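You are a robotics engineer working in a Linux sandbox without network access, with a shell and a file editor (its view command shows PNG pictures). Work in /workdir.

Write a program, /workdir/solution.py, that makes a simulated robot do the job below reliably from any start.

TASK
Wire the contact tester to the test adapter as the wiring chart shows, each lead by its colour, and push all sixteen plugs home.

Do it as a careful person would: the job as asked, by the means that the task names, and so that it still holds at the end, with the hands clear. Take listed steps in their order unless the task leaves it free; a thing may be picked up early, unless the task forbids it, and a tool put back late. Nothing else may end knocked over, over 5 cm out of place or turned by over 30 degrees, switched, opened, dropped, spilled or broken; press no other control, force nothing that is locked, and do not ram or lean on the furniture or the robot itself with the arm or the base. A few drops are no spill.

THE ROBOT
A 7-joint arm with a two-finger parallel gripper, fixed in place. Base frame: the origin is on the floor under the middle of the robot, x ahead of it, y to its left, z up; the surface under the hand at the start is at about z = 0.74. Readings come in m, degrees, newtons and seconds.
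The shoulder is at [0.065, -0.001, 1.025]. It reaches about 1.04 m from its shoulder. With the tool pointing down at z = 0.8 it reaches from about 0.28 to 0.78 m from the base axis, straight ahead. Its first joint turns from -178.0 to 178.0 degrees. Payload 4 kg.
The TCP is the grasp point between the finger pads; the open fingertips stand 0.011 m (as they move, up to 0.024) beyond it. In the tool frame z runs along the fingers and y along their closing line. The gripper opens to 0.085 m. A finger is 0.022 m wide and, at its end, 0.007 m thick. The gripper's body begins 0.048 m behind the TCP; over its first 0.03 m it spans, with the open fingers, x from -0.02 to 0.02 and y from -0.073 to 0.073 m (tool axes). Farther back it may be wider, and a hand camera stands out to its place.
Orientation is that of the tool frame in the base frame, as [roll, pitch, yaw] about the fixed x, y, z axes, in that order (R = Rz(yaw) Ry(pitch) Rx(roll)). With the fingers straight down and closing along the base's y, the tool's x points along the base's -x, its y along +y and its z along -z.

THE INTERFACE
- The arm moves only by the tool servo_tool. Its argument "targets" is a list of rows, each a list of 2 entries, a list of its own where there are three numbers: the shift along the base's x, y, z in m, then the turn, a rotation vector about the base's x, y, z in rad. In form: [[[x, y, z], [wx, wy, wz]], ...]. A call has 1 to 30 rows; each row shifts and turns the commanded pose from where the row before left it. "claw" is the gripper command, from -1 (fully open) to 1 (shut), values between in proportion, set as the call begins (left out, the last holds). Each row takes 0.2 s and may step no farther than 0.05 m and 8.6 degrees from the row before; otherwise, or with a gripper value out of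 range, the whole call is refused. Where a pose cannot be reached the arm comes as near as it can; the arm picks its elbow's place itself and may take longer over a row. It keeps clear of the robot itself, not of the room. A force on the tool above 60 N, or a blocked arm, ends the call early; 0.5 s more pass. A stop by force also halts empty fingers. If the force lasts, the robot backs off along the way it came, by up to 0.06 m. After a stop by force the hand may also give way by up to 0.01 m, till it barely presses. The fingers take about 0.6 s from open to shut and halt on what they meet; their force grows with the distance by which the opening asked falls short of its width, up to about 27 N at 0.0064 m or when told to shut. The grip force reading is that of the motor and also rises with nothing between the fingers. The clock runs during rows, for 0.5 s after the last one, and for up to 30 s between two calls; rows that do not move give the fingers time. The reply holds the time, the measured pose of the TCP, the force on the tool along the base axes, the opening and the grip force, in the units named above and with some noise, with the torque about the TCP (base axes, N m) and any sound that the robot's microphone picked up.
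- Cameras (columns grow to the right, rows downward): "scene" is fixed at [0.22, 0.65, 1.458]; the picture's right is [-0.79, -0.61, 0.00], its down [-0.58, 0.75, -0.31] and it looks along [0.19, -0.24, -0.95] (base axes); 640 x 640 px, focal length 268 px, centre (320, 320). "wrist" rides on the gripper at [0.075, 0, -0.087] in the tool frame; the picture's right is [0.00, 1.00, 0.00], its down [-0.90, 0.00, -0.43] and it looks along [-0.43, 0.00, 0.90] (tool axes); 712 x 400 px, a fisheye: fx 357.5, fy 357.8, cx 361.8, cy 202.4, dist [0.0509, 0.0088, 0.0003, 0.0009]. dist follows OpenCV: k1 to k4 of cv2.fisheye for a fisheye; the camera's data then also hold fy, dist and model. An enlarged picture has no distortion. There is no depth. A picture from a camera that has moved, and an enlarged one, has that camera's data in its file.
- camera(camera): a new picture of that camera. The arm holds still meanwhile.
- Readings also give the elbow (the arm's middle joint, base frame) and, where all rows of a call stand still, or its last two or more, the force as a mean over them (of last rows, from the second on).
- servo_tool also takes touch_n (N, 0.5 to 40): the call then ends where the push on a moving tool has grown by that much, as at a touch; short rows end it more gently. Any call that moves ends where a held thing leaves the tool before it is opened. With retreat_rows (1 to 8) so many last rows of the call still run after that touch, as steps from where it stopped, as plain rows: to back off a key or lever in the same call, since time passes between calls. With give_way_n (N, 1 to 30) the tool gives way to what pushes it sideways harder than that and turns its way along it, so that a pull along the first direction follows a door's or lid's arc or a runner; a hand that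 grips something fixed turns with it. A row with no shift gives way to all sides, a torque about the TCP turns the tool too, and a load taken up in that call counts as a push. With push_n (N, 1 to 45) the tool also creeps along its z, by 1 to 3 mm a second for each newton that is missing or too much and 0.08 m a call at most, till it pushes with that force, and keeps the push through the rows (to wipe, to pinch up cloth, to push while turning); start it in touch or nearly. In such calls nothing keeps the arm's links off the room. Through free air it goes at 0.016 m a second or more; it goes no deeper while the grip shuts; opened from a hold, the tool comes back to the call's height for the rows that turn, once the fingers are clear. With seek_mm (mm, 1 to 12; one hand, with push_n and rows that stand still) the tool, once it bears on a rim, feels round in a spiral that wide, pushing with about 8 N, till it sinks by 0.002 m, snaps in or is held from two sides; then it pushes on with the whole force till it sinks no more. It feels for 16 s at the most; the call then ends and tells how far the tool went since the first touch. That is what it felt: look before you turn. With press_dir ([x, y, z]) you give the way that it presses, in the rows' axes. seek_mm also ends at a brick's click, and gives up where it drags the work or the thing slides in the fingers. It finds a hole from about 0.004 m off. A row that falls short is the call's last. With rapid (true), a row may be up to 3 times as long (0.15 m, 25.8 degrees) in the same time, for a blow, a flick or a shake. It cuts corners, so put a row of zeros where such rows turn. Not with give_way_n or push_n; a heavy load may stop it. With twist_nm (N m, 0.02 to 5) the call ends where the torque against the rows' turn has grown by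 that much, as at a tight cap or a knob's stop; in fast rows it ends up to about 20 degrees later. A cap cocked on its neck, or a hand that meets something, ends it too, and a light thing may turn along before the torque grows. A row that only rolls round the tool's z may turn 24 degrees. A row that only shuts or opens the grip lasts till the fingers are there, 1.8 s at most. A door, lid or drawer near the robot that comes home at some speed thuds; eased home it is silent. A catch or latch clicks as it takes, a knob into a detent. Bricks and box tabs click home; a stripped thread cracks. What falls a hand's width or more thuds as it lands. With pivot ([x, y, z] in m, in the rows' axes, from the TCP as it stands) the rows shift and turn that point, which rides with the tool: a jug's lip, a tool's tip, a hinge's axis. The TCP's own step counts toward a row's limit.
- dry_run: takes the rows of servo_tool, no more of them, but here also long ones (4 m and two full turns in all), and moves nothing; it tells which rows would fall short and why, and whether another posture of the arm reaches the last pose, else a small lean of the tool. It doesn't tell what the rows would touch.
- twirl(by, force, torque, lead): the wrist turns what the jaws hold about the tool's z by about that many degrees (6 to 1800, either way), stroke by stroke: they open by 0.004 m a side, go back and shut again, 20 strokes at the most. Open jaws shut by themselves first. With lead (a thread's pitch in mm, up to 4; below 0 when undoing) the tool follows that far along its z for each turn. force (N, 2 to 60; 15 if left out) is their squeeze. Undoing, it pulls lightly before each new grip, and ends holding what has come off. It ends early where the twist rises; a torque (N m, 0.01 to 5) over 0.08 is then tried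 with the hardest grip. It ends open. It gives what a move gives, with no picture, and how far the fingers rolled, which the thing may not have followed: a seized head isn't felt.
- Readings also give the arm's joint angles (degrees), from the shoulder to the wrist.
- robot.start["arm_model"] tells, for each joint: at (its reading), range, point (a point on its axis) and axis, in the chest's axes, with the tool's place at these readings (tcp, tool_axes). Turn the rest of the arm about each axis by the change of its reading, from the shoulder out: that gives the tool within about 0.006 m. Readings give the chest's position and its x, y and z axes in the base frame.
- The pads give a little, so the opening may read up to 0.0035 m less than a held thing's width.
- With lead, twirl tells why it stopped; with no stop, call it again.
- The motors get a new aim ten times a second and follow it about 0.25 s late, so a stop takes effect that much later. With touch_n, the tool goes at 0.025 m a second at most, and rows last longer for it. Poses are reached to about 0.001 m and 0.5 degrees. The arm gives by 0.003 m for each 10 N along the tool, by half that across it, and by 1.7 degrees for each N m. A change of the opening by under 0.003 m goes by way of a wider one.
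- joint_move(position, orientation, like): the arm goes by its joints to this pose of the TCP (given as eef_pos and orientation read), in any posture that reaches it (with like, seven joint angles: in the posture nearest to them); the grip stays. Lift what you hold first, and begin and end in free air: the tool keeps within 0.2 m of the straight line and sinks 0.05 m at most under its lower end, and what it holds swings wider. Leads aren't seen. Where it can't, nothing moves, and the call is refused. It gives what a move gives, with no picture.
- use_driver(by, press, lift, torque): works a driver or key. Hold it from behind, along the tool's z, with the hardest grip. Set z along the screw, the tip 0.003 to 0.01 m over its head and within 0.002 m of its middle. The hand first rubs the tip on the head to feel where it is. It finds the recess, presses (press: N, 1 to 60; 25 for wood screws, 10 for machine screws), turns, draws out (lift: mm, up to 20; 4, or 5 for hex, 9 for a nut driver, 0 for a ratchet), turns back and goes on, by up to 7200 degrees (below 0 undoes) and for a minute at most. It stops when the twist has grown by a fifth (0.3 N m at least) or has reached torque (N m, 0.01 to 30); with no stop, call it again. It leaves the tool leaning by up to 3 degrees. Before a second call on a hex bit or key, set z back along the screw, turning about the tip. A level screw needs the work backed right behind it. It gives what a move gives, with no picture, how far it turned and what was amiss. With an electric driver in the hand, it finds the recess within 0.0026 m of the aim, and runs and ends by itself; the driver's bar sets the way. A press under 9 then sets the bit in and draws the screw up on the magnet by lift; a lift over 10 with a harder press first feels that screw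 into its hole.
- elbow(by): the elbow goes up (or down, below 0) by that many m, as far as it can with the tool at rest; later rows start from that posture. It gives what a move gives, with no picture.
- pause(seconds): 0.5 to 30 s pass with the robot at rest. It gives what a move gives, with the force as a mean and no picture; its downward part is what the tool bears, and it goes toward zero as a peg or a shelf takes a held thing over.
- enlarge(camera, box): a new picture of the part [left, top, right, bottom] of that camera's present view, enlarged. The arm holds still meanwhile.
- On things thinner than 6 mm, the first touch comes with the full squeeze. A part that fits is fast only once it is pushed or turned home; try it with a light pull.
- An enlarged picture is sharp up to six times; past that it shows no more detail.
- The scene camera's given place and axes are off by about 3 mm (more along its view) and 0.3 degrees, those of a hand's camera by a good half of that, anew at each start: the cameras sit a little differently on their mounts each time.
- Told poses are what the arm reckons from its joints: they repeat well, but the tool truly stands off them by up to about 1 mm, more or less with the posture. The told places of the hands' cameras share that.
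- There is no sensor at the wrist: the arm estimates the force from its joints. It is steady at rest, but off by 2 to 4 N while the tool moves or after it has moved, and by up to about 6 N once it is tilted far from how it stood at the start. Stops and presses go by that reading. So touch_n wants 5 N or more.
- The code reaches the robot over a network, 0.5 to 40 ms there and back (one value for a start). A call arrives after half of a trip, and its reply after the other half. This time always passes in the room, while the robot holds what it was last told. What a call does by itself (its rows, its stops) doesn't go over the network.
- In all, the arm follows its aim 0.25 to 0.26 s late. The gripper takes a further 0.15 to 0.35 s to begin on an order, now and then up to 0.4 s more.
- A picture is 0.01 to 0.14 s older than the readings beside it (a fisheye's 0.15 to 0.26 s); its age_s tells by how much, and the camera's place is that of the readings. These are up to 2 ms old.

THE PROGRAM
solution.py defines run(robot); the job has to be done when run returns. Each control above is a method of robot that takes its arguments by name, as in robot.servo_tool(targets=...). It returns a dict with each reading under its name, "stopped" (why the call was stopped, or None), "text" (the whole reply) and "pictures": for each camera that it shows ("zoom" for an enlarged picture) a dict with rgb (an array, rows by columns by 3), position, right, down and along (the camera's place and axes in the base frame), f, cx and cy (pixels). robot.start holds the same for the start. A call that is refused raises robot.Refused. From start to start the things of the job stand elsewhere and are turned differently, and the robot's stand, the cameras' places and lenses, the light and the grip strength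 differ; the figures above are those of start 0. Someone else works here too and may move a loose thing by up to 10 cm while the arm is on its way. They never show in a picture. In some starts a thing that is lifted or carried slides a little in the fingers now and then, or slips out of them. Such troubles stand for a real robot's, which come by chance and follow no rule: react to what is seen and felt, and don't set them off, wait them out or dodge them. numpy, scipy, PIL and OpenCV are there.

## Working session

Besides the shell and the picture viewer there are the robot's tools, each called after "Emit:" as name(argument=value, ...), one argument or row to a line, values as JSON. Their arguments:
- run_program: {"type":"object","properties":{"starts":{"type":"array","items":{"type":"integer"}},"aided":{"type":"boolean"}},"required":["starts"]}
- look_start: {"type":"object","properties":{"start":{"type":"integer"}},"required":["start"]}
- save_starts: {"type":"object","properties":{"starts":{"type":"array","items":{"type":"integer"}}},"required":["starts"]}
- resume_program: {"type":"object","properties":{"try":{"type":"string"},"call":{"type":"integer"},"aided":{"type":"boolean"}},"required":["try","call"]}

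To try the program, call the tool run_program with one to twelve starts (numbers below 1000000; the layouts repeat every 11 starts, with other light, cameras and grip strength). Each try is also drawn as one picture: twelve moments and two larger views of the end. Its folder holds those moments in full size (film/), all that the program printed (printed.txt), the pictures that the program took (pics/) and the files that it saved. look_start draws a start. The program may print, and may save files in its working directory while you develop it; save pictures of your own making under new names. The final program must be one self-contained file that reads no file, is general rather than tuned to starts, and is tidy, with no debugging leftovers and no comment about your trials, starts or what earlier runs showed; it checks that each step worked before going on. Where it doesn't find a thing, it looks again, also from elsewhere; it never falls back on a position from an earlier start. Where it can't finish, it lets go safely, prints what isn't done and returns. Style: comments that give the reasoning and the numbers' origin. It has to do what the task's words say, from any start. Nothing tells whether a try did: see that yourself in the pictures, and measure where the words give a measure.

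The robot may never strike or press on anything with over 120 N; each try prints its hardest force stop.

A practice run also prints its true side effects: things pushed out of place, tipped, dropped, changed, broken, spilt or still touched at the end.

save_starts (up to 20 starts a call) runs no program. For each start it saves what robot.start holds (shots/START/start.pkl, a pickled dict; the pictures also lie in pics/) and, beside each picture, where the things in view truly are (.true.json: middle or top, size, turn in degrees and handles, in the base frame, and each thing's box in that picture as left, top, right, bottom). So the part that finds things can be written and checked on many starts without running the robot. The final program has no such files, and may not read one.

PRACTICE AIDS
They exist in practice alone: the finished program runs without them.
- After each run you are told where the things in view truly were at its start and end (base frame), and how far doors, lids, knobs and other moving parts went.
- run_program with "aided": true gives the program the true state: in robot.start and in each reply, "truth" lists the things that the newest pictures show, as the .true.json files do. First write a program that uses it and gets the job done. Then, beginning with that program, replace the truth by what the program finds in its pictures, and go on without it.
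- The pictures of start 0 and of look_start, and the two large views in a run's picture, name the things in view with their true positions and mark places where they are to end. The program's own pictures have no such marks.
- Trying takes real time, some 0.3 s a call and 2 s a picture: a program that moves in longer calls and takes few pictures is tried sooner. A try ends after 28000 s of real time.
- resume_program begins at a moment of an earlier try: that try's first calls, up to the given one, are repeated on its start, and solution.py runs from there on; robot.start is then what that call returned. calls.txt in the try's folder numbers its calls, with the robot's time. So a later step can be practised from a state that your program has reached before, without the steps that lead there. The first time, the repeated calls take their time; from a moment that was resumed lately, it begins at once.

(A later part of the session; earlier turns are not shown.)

```bash
cd /workdir; cp -r src dev/src_v8; wc -l src/*; ls runs | tail -15; cat dev/mk.sh; cat dev/e0.py; cat dev/ev.sh
```

```text
   148 src/10_base.py
    81 src/15_shapes.py
   262 src/20_arm.py
    96 src/25_see.py
   127 src/30_bench.py
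    67 src/35_chart.py
   446 src/40_plugs.py
   741 src/50_work.py
   278 src/60_job.py
    43 src/90_dev.py
  2289 total
030_start62
030_start63
030_start64
030_start65
030_start72
035_start125
035_start128
035_start51
035_start57
035_start58
035_start61
035_start62
035_start72
035_start75
035_start93
#!/bin/bash
cd /workdir; cat src/[1-8]*.py src/90_dev.py $1 > solution.py; python3 -m pyflakes solution.py 2>/dev/null | head; python3 -c "import ast;ast.parse(open('solution.py').read())"
#!/bin/bash
# brief events of runs
for r in "$@"; do echo "== $r"; grep " x \[\|  close\|haul\|TROUBLE\|RESULT\|SWEEP\|TOW\|pinched\|ROLL\|FISH\|UNDER\|TUG\|HEARD.*\(thud\|pop\)\|INSPECT\|CONTORT" /workdir/runs/$r/log.txt | grep -v "  close" | sed 's/Plug//g; s/  */ /g; s/\/[0-9]*\]/]/; s/\.\([0-9][0-9][0-9]\)[0-9]*/.\1/g' | sed 's/\(haul [^]]*\]\).*/\1/' | cut -c1-${W:-120}; done
```

```bash
cd /workdir; for r in runs/035_*; do echo == $r; grep -E "POSTURE|SHORT|TROUBLE|RESULT|FISH|fish" $r/printed.txt | cut -c1-170; done
```

```text
== runs/035_start125
== runs/035_start128
== runs/035_start51
== runs/035_start57
== runs/035_start58
== runs/035_start61
== runs/035_start62
== runs/035_start72
== runs/035_start75
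== runs/035_start93
```

```bash
cd /workdir; cat src/10_base.py src/15_shapes.py src/20_arm.py
```

```text
import collections
import contextlib
import itertools

import cv2
import numpy as np
from scipy import ndimage
from scipy.optimize import least_squares, linear_sum_assignment
from scipy.spatial.transform import Rotation

# ---------------------------------------------------------------------------
# The equipment. Lengths are in m, measured by triangulation in enlarged
# pictures. Bench frame: the origin is on the mat under socket 1, x runs along
# the socket rows toward the adapter, y toward the chart, z up.
# ---------------------------------------------------------------------------
EX, EY, UP = np.eye(3)
NEARLY_UP = UP + 1e-3 * EX          # has a cross product with upright things too
PANEL_Z = 0.050                     # top of both boxes
RING_R = 0.0095                     # coloured ring round a socket
SOCKETS = {name: np.array([0.042 * (i % 4) + 0.200 * (i // 8), -0.066 * (i % 8 // 4), PANEL_Z])
           for i, name in enumerate("12345678ABCDEFGH")}
PANEL_MIDDLE = np.mean(list(SOCKETS.values()), axis=0)
# The paints, as RGB in neutral light; the tester's rings show them in this order.
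PAINTS = {"red": (200, 45, 45), "blue": (45, 85, 200), "yellow": (220, 190, 45),
          "green": (45, 150, 75), "white": (220, 222, 228), "black": (42, 42, 46),
          "orange": (230, 115, 45), "purple": (110, 55, 170)}


class Trouble(Exception):
    """A step didn't work; the caller may look again and repeat it."""


class Snag(Trouble):
    """A wire holds the hand back."""


def unit(v):
    v = np.asarray(v, float)
    return v / (np.linalg.norm(v, axis=-1, keepdims=True) + 1e-12)


def norm(v):
    return np.linalg.norm(v, axis=-1)


def dot(a, b):
    return np.sum(a * b, axis=-1)


def turn(vector):
    """Rotation matrix of a rotation vector."""
    return Rotation.from_rotvec(vector).as_matrix()


def turn_of(matrix):
    """Rotation vector of a rotation matrix."""
    return Rotation.from_matrix(matrix).as_rotvec()


def apart(pose, other):
    """The distance between two poses; a turn counts as at 10 cm from its axis."""
    return max(norm(pose[0] - other[0]), 0.1 * norm(turn_of(pose[1] @ other[1].T)))


def level(heading):
    """Level unit vector with this heading (degrees from x toward y)."""
    a = np.radians(heading)
    return np.stack([np.cos(a), np.sin(a), np.zeros_like(a)], axis=-1)


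def heading_of(v):
    return np.degrees(np.arctan2(v[..., 1], v[..., 0]))


def wrap(degrees):
    return (degrees + 180) % 360 - 180


def tool_axes(heading, dip):
    """Tool axes (as columns) for fingers that point `dip` degrees below the level
    direction `heading` and close level. Below a dip of 90 the camera is on top."""
    h, d = level(heading), np.radians(dip)[..., None]
    x, z = h * np.sin(d) + UP * np.cos(d), h * np.cos(d) - UP * np.sin(d)
    return np.stack([x, np.cross(z, x), z], axis=-1)


def grid(*axes):
    """Every combination of the given values, one flat array for each axis."""
    return [a.ravel() for a in np.meshgrid(*axes, indexing="ij")]


def sample(image, px):
    """Bilinear values of an image at pixel places (pixel centres lie at +0.5)."""
    flat = (px.reshape(-1, 2) - 0.5).astype(np.float32)
    count = len(flat)
    flat = np.pad(flat, ((0, 1024 - count % 1024), (0, 0))).reshape(-1, 1024, 2)  # remap limits a side
    out = cv2.remap(image, flat, None, cv2.INTER_LINEAR, borderMode=cv2.BORDER_CONSTANT)
    return out.reshape((-1,) + image.shape[2:])[:count].reshape(px.shape[:-1] + image.shape[2:])


def blur(image, sigma):
    return cv2.GaussianBlur(image.astype(np.float32), (0, 0), sigma)


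class View:
    """A picture without distortion, and its camera (axes: right, down, along as columns)."""

    def __init__(self, picture, place, axes):
        self.rgb, self.f = picture["rgb"], picture["f"]
        self.centre = np.array([picture["cx"], picture["cy"]])
        self.place, self.axes = place, axes
        self.tool = None        # a wrist view's tool pose (place, axes) ...
        self.opening = None     # ... and finger opening
        self.known, self.gains, self.paints = None, None, {}      # kept by paint_map

    def pixel(self, points):
        q = (points - self.place) @ self.axes
        return self.centre + self.f * q[..., :2] / np.maximum(q[..., 2:], 1e-3)

    def scale(self, point):
        """Pixels for each metre at a point."""
        return self.f / norm(point - self.place)

    def ray(self, px):
        q = (np.asarray(px, float) - self.centre) / self.f
        return unit(np.concatenate([q, np.ones_like(q[..., :1])], axis=-1) @ self.axes.T)

    def at_height(self, px, z):
        ray = self.ray(px)
        return self.place + ray * ((z - self.place[2]) / ray[..., 2])[..., None]

    def inside(self, points, border=2):
        px = self.pixel(points)
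        return np.all((px > border) & (px < np.array(self.rgb.shape[1::-1]) - border), axis=-1)

    def plan(self, xs, ys, z, image=None):
        """The picture (or a map of its size) laid on the level plane at height z."""
        x, y = np.meshgrid(xs, ys)
        points = np.stack([x, y, np.full_like(x, z)], axis=-1)
        return sample(self.rgb if image is None else image, self.pixel(points))


def told_pose(picture):
    """A camera's place and axes in the base frame, as the robot tells them."""
    axes = np.column_stack([picture[k] for k in ("right", "down", "along")])
    return np.array(picture["position"], float), Rotation.from_matrix(axes).as_matrix()


# ---------------------------------------------------------------------------
# Shapes, for keeping clear. A box is (x0, y0, z0, x1, y1, z1).
# ---------------------------------------------------------------------------
BODY_HALF, BODY_SIDE, BODY_ROUND = 0.016, 0.0065, 0.003     # a plug's 32 x 13 x 13 mm body
PIN_END, TAIL_END = 0.034, -0.026   # along its axis, from the middle of the body
PIN_LENGTH = PIN_END - BODY_HALF
MAT = (-0.42, -0.20, -1.0, 0.75, 0.31, 0.0)
TESTER = (-0.027, -0.124, 0.0, 0.153, 0.096, PANEL_Z)
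ADAPTER = (0.173, -0.124, 0.0, 0.353, 0.096, PANEL_Z)
FURNITURE = np.array([MAT, TESTER, ADAPTER,
                      (0.193, 0.030, 0.0, 0.333, 0.090, 0.070),     # the adapter's contact block
                      (-1.50, -0.25, -0.05, -0.44, 0.31, 0.10),     # the next bench and its trays
                      (-1.50, 0.29, -1.0, 1.50, 1.00, 2.0),         # wall behind, with its sill
                      (0.75, -2.00, -1.0, 1.50, 1.00, 2.0)])        # wall on the right
CHART_CORNER = np.array([-0.052, 0.115, 0.0])   # lower left
CHART_WIDTH, CHART_HEIGHT = 0.425, 0.31
CHART_UP = unit([0, 0.165, 0.26])
CORNERS = np.array(list(itertools.product((0, 3), (1, 4), (2, 5))))


def fingertip(opening):
    """How far the fingertips stand beyond the TCP: they swing on 57 mm links."""
    return 0.024 - 0.057 + np.sqrt(0.057 ** 2 - (opening / 2 - 0.006) ** 2)


def finger_boxes(opening):
    """Pad, its backing and the linkage of both fingers, in the tool frame."""
    y, z = opening / 2, fingertip(opening)
    one = np.array([(-0.011, y, z - 0.038, 0.011, y + 0.007, z),
                    (-0.0075, y + 0.007, z - 0.038, 0.0075, y + 0.017, z - 0.009),
                    (-0.014, y, z - 0.058, 0.014, y + 0.030, z - 0.038),
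                    (-0.020, y * 0.6 + 0.002, -0.06, 0.020, 0.064 + y * 0.25, z - 0.058)])
    return np.vstack([one, one[:, [0, 4, 2, 3, 1, 5]] * [1, -1, 1, 1, -1, 1]])


def hand_boxes(opening):
    return np.vstack([finger_boxes(opening),
                      [(-0.030, -0.070, -0.090, 0.030, 0.070, -0.060),      # knuckles
                       (-0.040, -0.040, -0.310, 0.040, 0.040, -0.090),      # body and wrist
                       (0.065, -0.014, -0.118, 0.097, 0.014, -0.087),       # camera
                       (-0.053, -0.016, -0.123, -0.030, 0.016, -0.084),     # block opposite it
                       (0.040, -0.046, -0.165, 0.082, 0.046, -0.140)]])     # the wrist's own module


def box_distance(points, boxes):
    """Distance from points to the nearest of some boxes; below 0 inside."""
    nearest = np.inf
    for box in np.atleast_2d(boxes).astype(np.float32):
        x, y, z = (np.maximum(box[i] - points[..., i], points[..., i] - box[i + 3]) for i in range(3))
        outside = np.sqrt(sum(np.maximum(d, 0) ** 2 for d in (x, y, z)))
        nearest = np.minimum(nearest, outside + np.minimum(np.maximum(np.maximum(x, y), z), 0))
    return nearest


def room_at(points, margin=0.01):
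    """Distance from points to the fixed things. The chart may be loose, so it gets a margin."""
    q = points - CHART_CORNER
    chart = np.maximum(q @ np.cross(EX, CHART_UP), abs(q[..., 0] - CHART_WIDTH / 2) - CHART_WIDTH / 2)
    return np.minimum(box_distance(points, FURNITURE), chart - margin)


def clearance(p, R, opening):
    """Room between the hand and the fixed things, for tool poses. The pads may come close;
    parts farther back are given a margin that grows to 2 cm."""
    points = np.vstack([np.column_stack(grid(*[
        np.linspace(box[i], box[i + 3], 2 + int((box[i + 3] - box[i]) / 0.036)) for i in range(3)]))
        for box in hand_boxes(opening)])
    margin = np.clip(-0.1 * points[:, 2], 0, 0.02)
    placed = p[..., None, :] + points @ np.swapaxes(R, -1, -2)
    return np.min(room_at(placed.astype(np.float32)) - margin, axis=-1)


def crowding(p, R, boxes, points):
    """How many of the points lie in or within 1 mm of tool-frame boxes, for each tool pose."""
    counts = np.zeros(len(p))
    for i in range(0, len(p) if len(points) else 0, 200):
        local = ((points - p[i:i + 200, None]) @ R[i:i + 200]).astype(np.float32)
        counts[i:i + 200] = np.sum(box_distance(local, boxes) < 0.001, axis=1)
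    return counts


# ---------------------------------------------------------------------------
# The arm, commanded in the bench frame
# ---------------------------------------------------------------------------
FULL_OPENING = 0.085
ROW_SHIFT, ROW_TURN = 0.045, 8.0    # just under the limits of a servo row
SNAG_N = 7      # above the force reading's own error, below the 11 N that pull a plug out


class Arm:
    def __init__(self, robot):
        self.robot = robot
        self.origin, self.frame = np.zeros(3), np.eye(3)    # the bench, in the base frame
        self.take(robot.start)
        self.heard = ""         # the sounds of the latest move
        self.popped = False     # was a plug heard to leave its socket?
        self.tugs = 0           # how often a wire has held the hand back
        # Rows count from the commanded pose, so that is kept beside the measured one.
        self.aim_base = self.pose_base
        self.lens = robot.start["pictures"]["wrist"]
        place, axes = told_pose(self.lens)
        p, R = self.pose_base
        self.told_mount = R.T @ (place - p), R.T @ axes     # wrist camera in the tool frame
        self.mount = self.told_mount
        model = robot.start["arm_model"]
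        joints = np.array(model["point"]) + robot.start["chest position"]
        self.shoulder_base = np.array([*joints[0, :2], joints[1, 2]])
        self.upper = norm(joints[3] - joints[1])
        self.fore = norm(joints[5] - joints[3])
        self.longest = self.upper + self.fore - 0.012       # the elbow stays bent by 20 degrees
        self.hand = norm(np.array(model["tcp"]) - model["point"][5])

    def take(self, reply):
        self.reply = reply
        self.pose_base = (np.array(reply["eef_pos"], float),
                          Rotation.from_euler("xyz", reply["orientation"], degrees=True).as_matrix())
        self.opening = reply["gripper_width"]
        self.joints = np.array(reply["joint angles"], float)
        self.touched = "as much as was asked" in (reply.get("stopped") or "")

    def to_bench(self, p, R):
        return (p - self.origin) @ self.frame, self.frame.T @ R

    def to_base(self, p, R):
        return self.origin + self.frame @ p, self.frame @ R

    @property
    def pose(self):
        return self.to_bench(*self.pose_base)

    @property
    def aim(self):
        return self.to_bench(*self.aim_base)

    @property
    def shoulder(self):
        return (self.shoulder_base - self.origin) @ self.frame

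    force = property(lambda self: np.array(self.reply.get("mean force", self.reply["contact_force"])) @ self.frame)  #D
    # ----- reach -----

    def posture(self, p, R):
        """For tool poses: the distance from shoulder to wrist, and the seven joint angles
        (degrees) with the elbow straight up and the wrist bent forward."""
        x, z = R[..., 0], R[..., 2]
        line = p - self.hand * z - self.shoulder
        reach, line = norm(line), unit(line)
        side = unit(np.cross(UP, line))
        lift, bend = (np.arccos(np.clip((reach ** 2 + a ** 2 - b ** 2) / (2 * reach * a), -1, 1))
                      for a, b in [(self.upper, self.fore), (self.fore, self.upper)])
        fore = line * np.cos(bend)[..., None] - np.cross(line, side) * np.sin(bend)[..., None]
        hinge = unit(np.cross(fore, z))
        return reach, np.degrees([
            np.radians(heading_of(line @ self.frame.T)), np.arccos(line[..., 2]) - lift,
            0 * reach, lift + bend,
            np.arctan2(dot(np.cross(hinge, side), fore), dot(side, hinge)),
            np.arccos(np.clip(dot(fore, z), -1, 1)),
            np.arctan2(dot(x, hinge), dot(x, np.cross(z, hinge)))])

    def ease(self, p, R):
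        """How far tool poses stay inside the arm's range: below 0 is out of it, 1 is ample.
        A nearly straight wrist counts as out, because joints 5 and 7 whirl round there."""
        reach, (*_, j5, j6, j7) = self.posture(p, R)
        ahead = (p - self.hand * R[..., 2] - self.shoulder)[..., 1]     # of the robot's own stand
        return np.minimum.reduce([(self.longest - reach) / 0.05,
                                  (reach - 0.27) / 0.05,    # the elbow's stop is at 0.245
                                  (ahead - 0.11) / 0.05, (112 - j6) / 15, (j6 - 22) / 18,
                                  (115 - abs(j5)) / 25, (160 - abs(j7)) / 25, np.ones_like(reach)])

    def drawn_in(self, p, R):
        """A tool pose, shifted toward the shoulder as far as the arm would be too short for it."""
        line = p - self.hand * R[:, 2] - self.shoulder
        return p - unit(line) * max(0, norm(line) - self.longest), R

    def within_reach(self, place, point, R):
        """The tool pose that brings a point of the tool to a place, with axes R or as nearly so as
        the arm's range and the room allow."""
        lean, roll = grid(np.arange(-20, 71, 5.0), np.arange(-180, 180, 10.0))
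        axis = np.cross(unit((place - self.shoulder) * [1, 1, 0]), UP)
        Rs = turn(np.radians(lean)[:, None] * axis) @ turn(np.radians(roll)[:, None] * UP) @ R
        ps = place - Rs @ point
        cost = abs(lean) / 20 + abs(roll) / 30 + 30 * np.maximum(0.35 - self.ease(ps, Rs), 0)
        best = np.argsort(cost)[:60]
        i = best[np.argmin(cost[best] + 20 * (clearance(ps[best], Rs[best], self.opening) < 0.005))]
        return ps[i], Rs[i]

    def lean_and_roll(self, p, R):
        """Splits an orientation into its lean from straight down (a rotation vector) and its
        heading, the latter unwrapped round the arm's own direction as joint 7 demands."""
        axis = np.cross(-UP, R[:, 2])
        lean = unit(axis) * np.arctan2(norm(axis), -R[2, 2])
        outward = 90 + wrap(heading_of(p - self.hand * R[:, 2] - self.shoulder) - 90)
        expected = outward + self.posture(p, R)[1][6]
        return lean, expected + wrap(heading_of(turn(-lean) @ R[:, 0]) - expected)

    def path(self, stations, point=(0, 0, 0), step=ROW_SHIFT, start=None):
        """Poses, a row apart, through the stations. `point` (tool frame) moves in straight
        lines, and the tool rolls the way round that spares joint 7 its stop."""
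        poses = [start or self.aim]
        for p1, R1 in stations:
            p0, R0 = poses[-1]
            (lean0, roll0), (lean1, roll1) = self.lean_and_roll(p0, R0), self.lean_and_roll(p1, R1)
            if norm(turn_of(R1 @ R0.T)) < 0.2:
                roll1 = roll0 + wrap(roll1 - roll0)
            angle = np.hypot(np.degrees(norm(lean1 - lean0)), roll1 - roll0)
            for count in itertools.count(max(1, int(max(norm(p1 - p0) / step, angle / ROW_TURN)))):
                t = np.linspace(0, 1, count + 1)[:, None]
                Rs = turn(lean0 + t * (lean1 - lean0)) @ tool_axes(
                    roll0 + t[:, 0] * (roll1 - roll0), np.full(count + 1, 90.0))
                ps = (1 - t) * (p0 + R0 @ point) + t * (p1 + R1 @ point) - Rs @ point
                turns = np.degrees(norm(turn_of(Rs[1:] @ Rs[:-1].transpose(0, 2, 1))))
                if norm(np.diff(ps, axis=0)).max() <= step * 1.05 and turns.max() <= ROW_TURN * 1.05:
                    break
            poses += list(zip(ps[1:], Rs[1:]))
        return poses[1:]

    def rows(self, poses):
        poses = [self.aim_base] + [self.to_base(*pose) for pose in poses]
        return [[(p1 - p0).tolist(), turn_of(R1 @ R0.T).tolist()]
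                for (p0, R0), (p1, R1) in zip(poses, poses[1:])]

    # ----- moving -----

    def follow(self, poses, opening=None, rest=0, **options):
        """Runs through the poses and `rest` still rows. Returns why it stopped early, or None."""
        poses = list(poses) + [poses[-1] if len(poses) else self.aim] * rest
        if opening is not None:
            options["claw"] = float(np.clip(1 - 2 * opening / FULL_OPENING, -1, 1))
        self.heard = ""
        while poses:
            part, poses = poses[:30], poses[30:]
            self.take(self.robot.servo_tool(targets=self.rows(part), **options))
            self.heard += str(self.reply.get("heard", ""))
            self.popped |= "pop" in self.heard
            self.aim_base, stopped = self.to_base(*part[-1]), self.reply["stopped"] or ""
            if stopped or apart(self.pose, self.aim) > 0.025:       # no push bends the arm so far
                if not stopped: log("SHORT", self.pose[0], self.aim[0], self.joints)  #D
                self.aim_base = self.pose_base
                if "left the tool" not in stopped or self.opening < 0.008:
                    return stopped or "it fell short"
                # The fingers haven't shut, so what left them was no plug that they held.
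                poses = part[np.argmin([apart(pose, self.pose) for pose in part]):] + poses
        return None

    def travel(self, stations, point=(0, 0, 0), step=ROW_SHIFT, rest=1, feel=False, **options):
        """Goes through free air. The arm lets its elbow sag sideways as the hand turns, so long
        ways go in stretches with the elbow raised again after each. If it is to `feel` for wires
        and one holds it back, it retraces its way till that is slack, and tries once more."""
        poses = [self.aim] + self.path(stations, point, step)
        at, last, caught, rearranged = 0, len(poses) - 1, None, False
        if feel:
            options["touch_n"] = SNAG_N
        while at < last:
            end = last if last - at <= 14 else at + min(14, (last - at) // 2)
            before = self.force  #D
            stopped = self.follow(poses[at + 1:end + 1], rest=rest * (end == last), **options)
            here = self.pose
            reached = min(range(at, end + 1), key=lambda i: apart(poses[i], here))
            if self.touched:
                self.tugs += 1
                log("TUG", here[0], self.force - before); shot(self); self.look(here[0] + 0.02 * here[1][:, 2])  #D
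                at = reached
                while at and apart(poses[at], here) < 0.03:
                    at -= 1
                self.follow(self.path(poses[at:max(reached, at + 1)][::-1], point), rest=1)
                if caught and apart(here, caught) < 0.03:
                    raise Snag("a wire holds the hand back")
                caught = here
                continue
            if stopped and not (self.reply["stopped"] or rearranged) and here[0][2] > 0.25:
                # A joint has wandered to its stop. This high, there is room to take another posture.
                at, rearranged = min(reached, last - 1), True
                self.change_posture(*poses[at])
                continue
            if not stopped and apart(self.pose, self.aim) > 0.004:
                log("RESYNC", self.pose[0], self.aim[0], self.joints)  #D
                self.aim_base = self.pose_base      # a stop under load leaves the two out of step
                stopped = self.move(*poses[end])
            if not self.reply["stopped"] and abs(self.joints[2]) > 30 and self.pose[0][2] > 0.06:
                self.take(self.robot.elbow(by=0.3))
            if stopped or apart(self.pose, self.aim) > 0.007:
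                self.aim_base = self.pose_base
                raise Trouble(f"the arm didn't get there ({stopped or 'it fell short'})")
            at = end

    def contorted(self):
        """Has the wrist flipped or the elbow sunk? Then rows no longer go where `ease` expects."""
        return self.joints[5] < 0 or abs(self.joints[2]) > 70

    def change_posture(self, p, R):
        """Goes to a pose by the joints, ending with the elbow up and the wrist bent forward."""
        place, axes = self.to_base(p, R)
        self.take(self.robot.joint_move(
            position=place.tolist(), like=self.posture(p, R)[1].tolist(),
            orientation=Rotation.from_matrix(axes).as_euler("xyz", degrees=True).tolist()))
        self.aim_base = self.pose_base
        log("POSTURE", self.joints, self.posture(p, R)[1].round(), apart(self.pose, (p, R)))  #D
        self.move(p, R)

    def unload(self):
        """Brings the commanded pose back to the measured one, so that the arm stops pressing."""
        self.follow([self.pose])

    def move(self, p, R=None, step=ROW_SHIFT, **options):
        station = np.asarray(p, float), self.aim[1] if R is None else R
        return self.follow(self.path([station], step=step), **options)

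    def grip(self, opening):
        self.follow([], opening=opening, rest=1)

    # ----- looking -----

    def wrist_view(self, picture):
        """Places a wrist picture by the tool's pose and the calibrated mount. The place that
        comes with a picture wanders by 3 mm against the tool's as the hand turns."""
        p, R = self.to_bench(*picture["tool"])
        view = View(picture, p + R @ self.mount[0], R @ self.mount[1])
        view.tool, view.opening = (p, R), self.opening
        return view

    def snap(self, target, size):
        """An enlarged wrist picture, `size` fisheye pixels wide, round a point."""
        p, R = self.pose
        q = ((target - p) @ R - self.mount[0]) @ self.mount[1]
        angle = np.arctan2(norm(q[:2]), q[2])
        px = unit(q[:2]) * self.lens["f"] * angle * (1 + self.lens["dist"][0] * angle ** 2)
        px += self.lens["cx"], self.lens["cy"]
        limit = np.array(self.lens["rgb"].shape[1::-1]) - size
        left, top = np.clip(px - size / 2, 0, limit).astype(int).tolist()
        reply = self.robot.enlarge(camera="wrist", box=[left, top, left + size, top + size])
        return dict(reply["pictures"]["zoom"], tool=self.pose_base)

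    def look(self, target, size=400):
        return self.wrist_view(self.snap(target, size))

    def viewpoint(self, target, distance, R, above=0.0):
        """The tool pose with axes R whose camera sees `target` from that distance, `above`
        degrees over the middle of its picture (the fingers fill the lower part)."""
        a = np.radians(above)
        sight = self.mount[1] @ [0, -np.sin(a), np.cos(a)]
        return target - R @ (self.mount[0] + distance * sight), R
```

```bash
cd /workdir; dev/ev.sh 035_start125 035_start72 035_start61; for r in runs/035_*; do echo == $r; grep -E "POSTURE|SHORT|TROUBLE" $r/log.txt | cut -c1-170; done
```

```text
== 035_start125
[26 46] purple x [([470.8 21. 6.5] h173 up0 s0.92), ([486.1 59.9 6.5] h-179 up0 s0.91)]
[39 78] haul [0.486 0.059 0. ]
[66 138] RESULT purple E home
[73 150] purple x [([466. 31.3 6.5] h49 up0 s0.87)]
[168 399] TROUBLE the plug has to be put down and taken anew
[181 449] purple x [([388.5 -33.4 6.5] h-152 up0 s0.86)]
[218 540] RESULT purple 8 home
[223 549] yellow x [([431.3 148.3 6.5] h168 up0 s0.93), ([423.5 109.3 6.5] h168 up0 s0.93)]
[237 580] haul [0.431 0.11 0. ]
[267 648] RESULT yellow A home
[273 657] yellow x [([462.4 -6.3 6.5] h32 up0 s0.94)]
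[273 657] TOW 4 0 0 90.0 0.0 0.4 [[-0.012 0.056 0. ]]
[276 667] pinched [ 1.371 -1.324 -0.749] 0.003 [-0.737 -0.492 2.38 ]
[285 687] yellow x [([448.3 50.4 6.5] h44 up0 s0.93)]
[323 790] RESULT yellow 3 home
== 035_start72
[26 45] purple x [([440.3 31.6 6.5] h-172 up0 s0.93), ([445.5 61.4 6.5] h-177 up0 s0.93)]
[26 45] TOW 4 180 0 50.0 0.0 2.0 [[0.049 0.018 0. ]]
[29 56] pinched [ 1.296 0.328 -0.899] 0.001 [-1.475 -1.932 3.57 ]
[40 77] purple x [([463. 61.7 6.5] h-174 up0 s0.74), ([484.4 48.4 6.5] h178 up0 s0.72)]
[40 77] TOW 4 180 15 50.0 0.0 3.301 [[-0.034 -0.038 0. ]]
[43 92] pinched [ 1.080 0.978 -0.999] 0.003 [-0.301 -1.860 4.13 ]
[53 112] purple x [([458.6 62.3 6.5] h-166 up0 s0.90), ([453.8 -1.3 6.5] h-164 up0 s0.88)]
[66 145] haul [ 0.453 -0.001 0. ]
[105 252] RESULT purple E home
[111 261] purple x [([465.1 27.7 9.9] h41 up-17 s0.91)]
[157 364] HEARD pop
[193 460] TROUBLE the plug has to be put down and taken anew
[218 526] purple x [([448.4 6.7 14.3] h63 up-9 s0.92)]
[259 634] RESULT purple 8 home
[264 642] yellow x [([443.2 140.8 6.5] h94 up0 s0.95), ([412.3 133.2 6.5] h91 up0 s0.94)]
[277 679] haul [0.412 0.11 0. ]
[307 751] RESULT yellow A home
[312 759] yellow x [([414.5 57.1 6.5] h59 up0 s0.93)]
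[350 863] RESULT yellow 3 home
[368 883] INSPECT 3
== 035_start61
[26 49] purple x [([446.1 60.1 6.5] h-177 up0 s0.93), ([440.8 30.6 6.5] h-172 up0 s0.93)]
[36 68] TROUBLE something lies under the fingers
[46 87] purple x [([446. 61.6 6.5] h-175 up0 s0.94), ([441. 30.1 6.5] h-169 up0 s0.93)]
[46 87] TOW 4 180 0 50.0 0.0 2.0 [[0.049 0.019 0. ]]
[49 97] pinched [-1.314 2.313 -0.857] 0.002 [-3.310 -1.015 5.88 ]
[60 118] purple x [([465.3 61.9 6.5] h-174 up0 s0.84), ([486.3 48.6 6.5] h-179 up0 s0.84)]
[67 134] TROUBLE the fingers don't hold the plug's body
[76 152] purple x [([464.7 80. 6.5] h178 up0 s0.94), ([485.5 55.9 6.5] h169 up0 s0.93)]
[76 152] TOW 5 180 15 40.0 0.0 3.75 [[-0.035 -0.025 0. ]]
[79 163] pinched [-1.456 2.336 -0.755] 0.002 [-3.105 -1.234 4.91 ]
[90 184] purple x [([451.1 14.1 6.5] h-171 up0 s0.92), ([461.4 80.5 6.5] h-177 up0 s0.92)]
[104 218] haul [0.461 0.080 0. ]
[132 284] RESULT purple E home
[137 292] purple x [([459.5 62.9 21.2] h33 up-39 s0.72)]
[143 304] TROUBLE the fingers don't hold the plug's body
[150 318] purple x [([438.3 79.5 11.2] h68 up-0 s0.93)]
[188 422] RESULT purple 8 home
[193 429] yellow x [([456.6 153.1 6.5] h101 up0 s0.94), ([423.9 146.7 6.5] h110 up0 s0.94), ([490.8 -32.7 20.2] h-70 up-
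[207 469] haul [0.456 0.11 0. ]
[235 536] RESULT yellow A home
[240 543] yellow x [([422.2 77. 6.5] h56 up0 s0.94)]
[278 647] RESULT yellow 3 home
== runs/035_start125
[1 7/7] POSTURE [ 29.5  22.4  -1.   88.  -14.6  63.5  69.9] [ 30.  22.   0.  88. -15.  64.  70.] 0.0005
[168 399/669] TROUBLE the plug has to be put down and taken anew
== runs/035_start128
[1 8/12] POSTURE [ 17.   12.8  -1.4 101.8 -16.1  62.6  83.9] [ 18.  13.   0. 102. -16.  63.  84.] 0.0007
== runs/035_start51
[1 6/8] POSTURE [ 16.6  13.3  -1.8 101.1 -16.   63.1  83.9] [ 18.  13.   0. 101. -16.  63.  84.] 0.0004
== runs/035_start57
[1 7/8] POSTURE [ 27.9  16.3  -0.4  96.9 -15.6  61.7  73.8] [ 28.  16.   0.  97. -16.  62.  73.] 0.0005
== runs/035_start58
[1 5/6] POSTURE [ 33.7   9.    1.5 106.7 -16.3  58.3  71.2] [ 33.   9.   0. 106. -16.  58.  70.] 0.0007
== runs/035_start61
[1 8/7] POSTURE [ 20.1  33.5   0.1  69.6 -15.3  73.6  79. ] [ 20.  33.   0.  70. -15.  73.  79.] 0.0005
[36 68/129] TROUBLE something lies under the fingers
[67 134/191] TROUBLE the fingers don't hold the plug's body
[143 304/441] TROUBLE the fingers don't hold the plug's body
== runs/035_start62
[1 5/6] POSTURE [ 17.1  13.5  -1.3 100.9 -16.2  62.9  83.3] [ 18.  13.   0. 101. -16.  63.  83.] 0.0005
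== runs/035_start72
[1 7/6] POSTURE [ 20.4  33.3  -0.9  69.9 -14.5  73.   77.5] [ 21.  33.   0.  70. -15.  73.  78.] 0.0006
[193 460/674] TROUBLE the plug has to be put down and taken anew
== runs/035_start75
[1 15/10] POSTURE [ 22.   10.8  -3.7 104.5 -15.4  60.4  76.9] [ 25.  11.   0. 105. -16.  61.  78.] 0.0006
== runs/035_start93
[1 6/7] POSTURE [ 23.1  29.7  -1.7  76.4 -14.3  69.5  75.2] [ 24.  30.   0.  76. -15.  70.  76.] 0.0008
```

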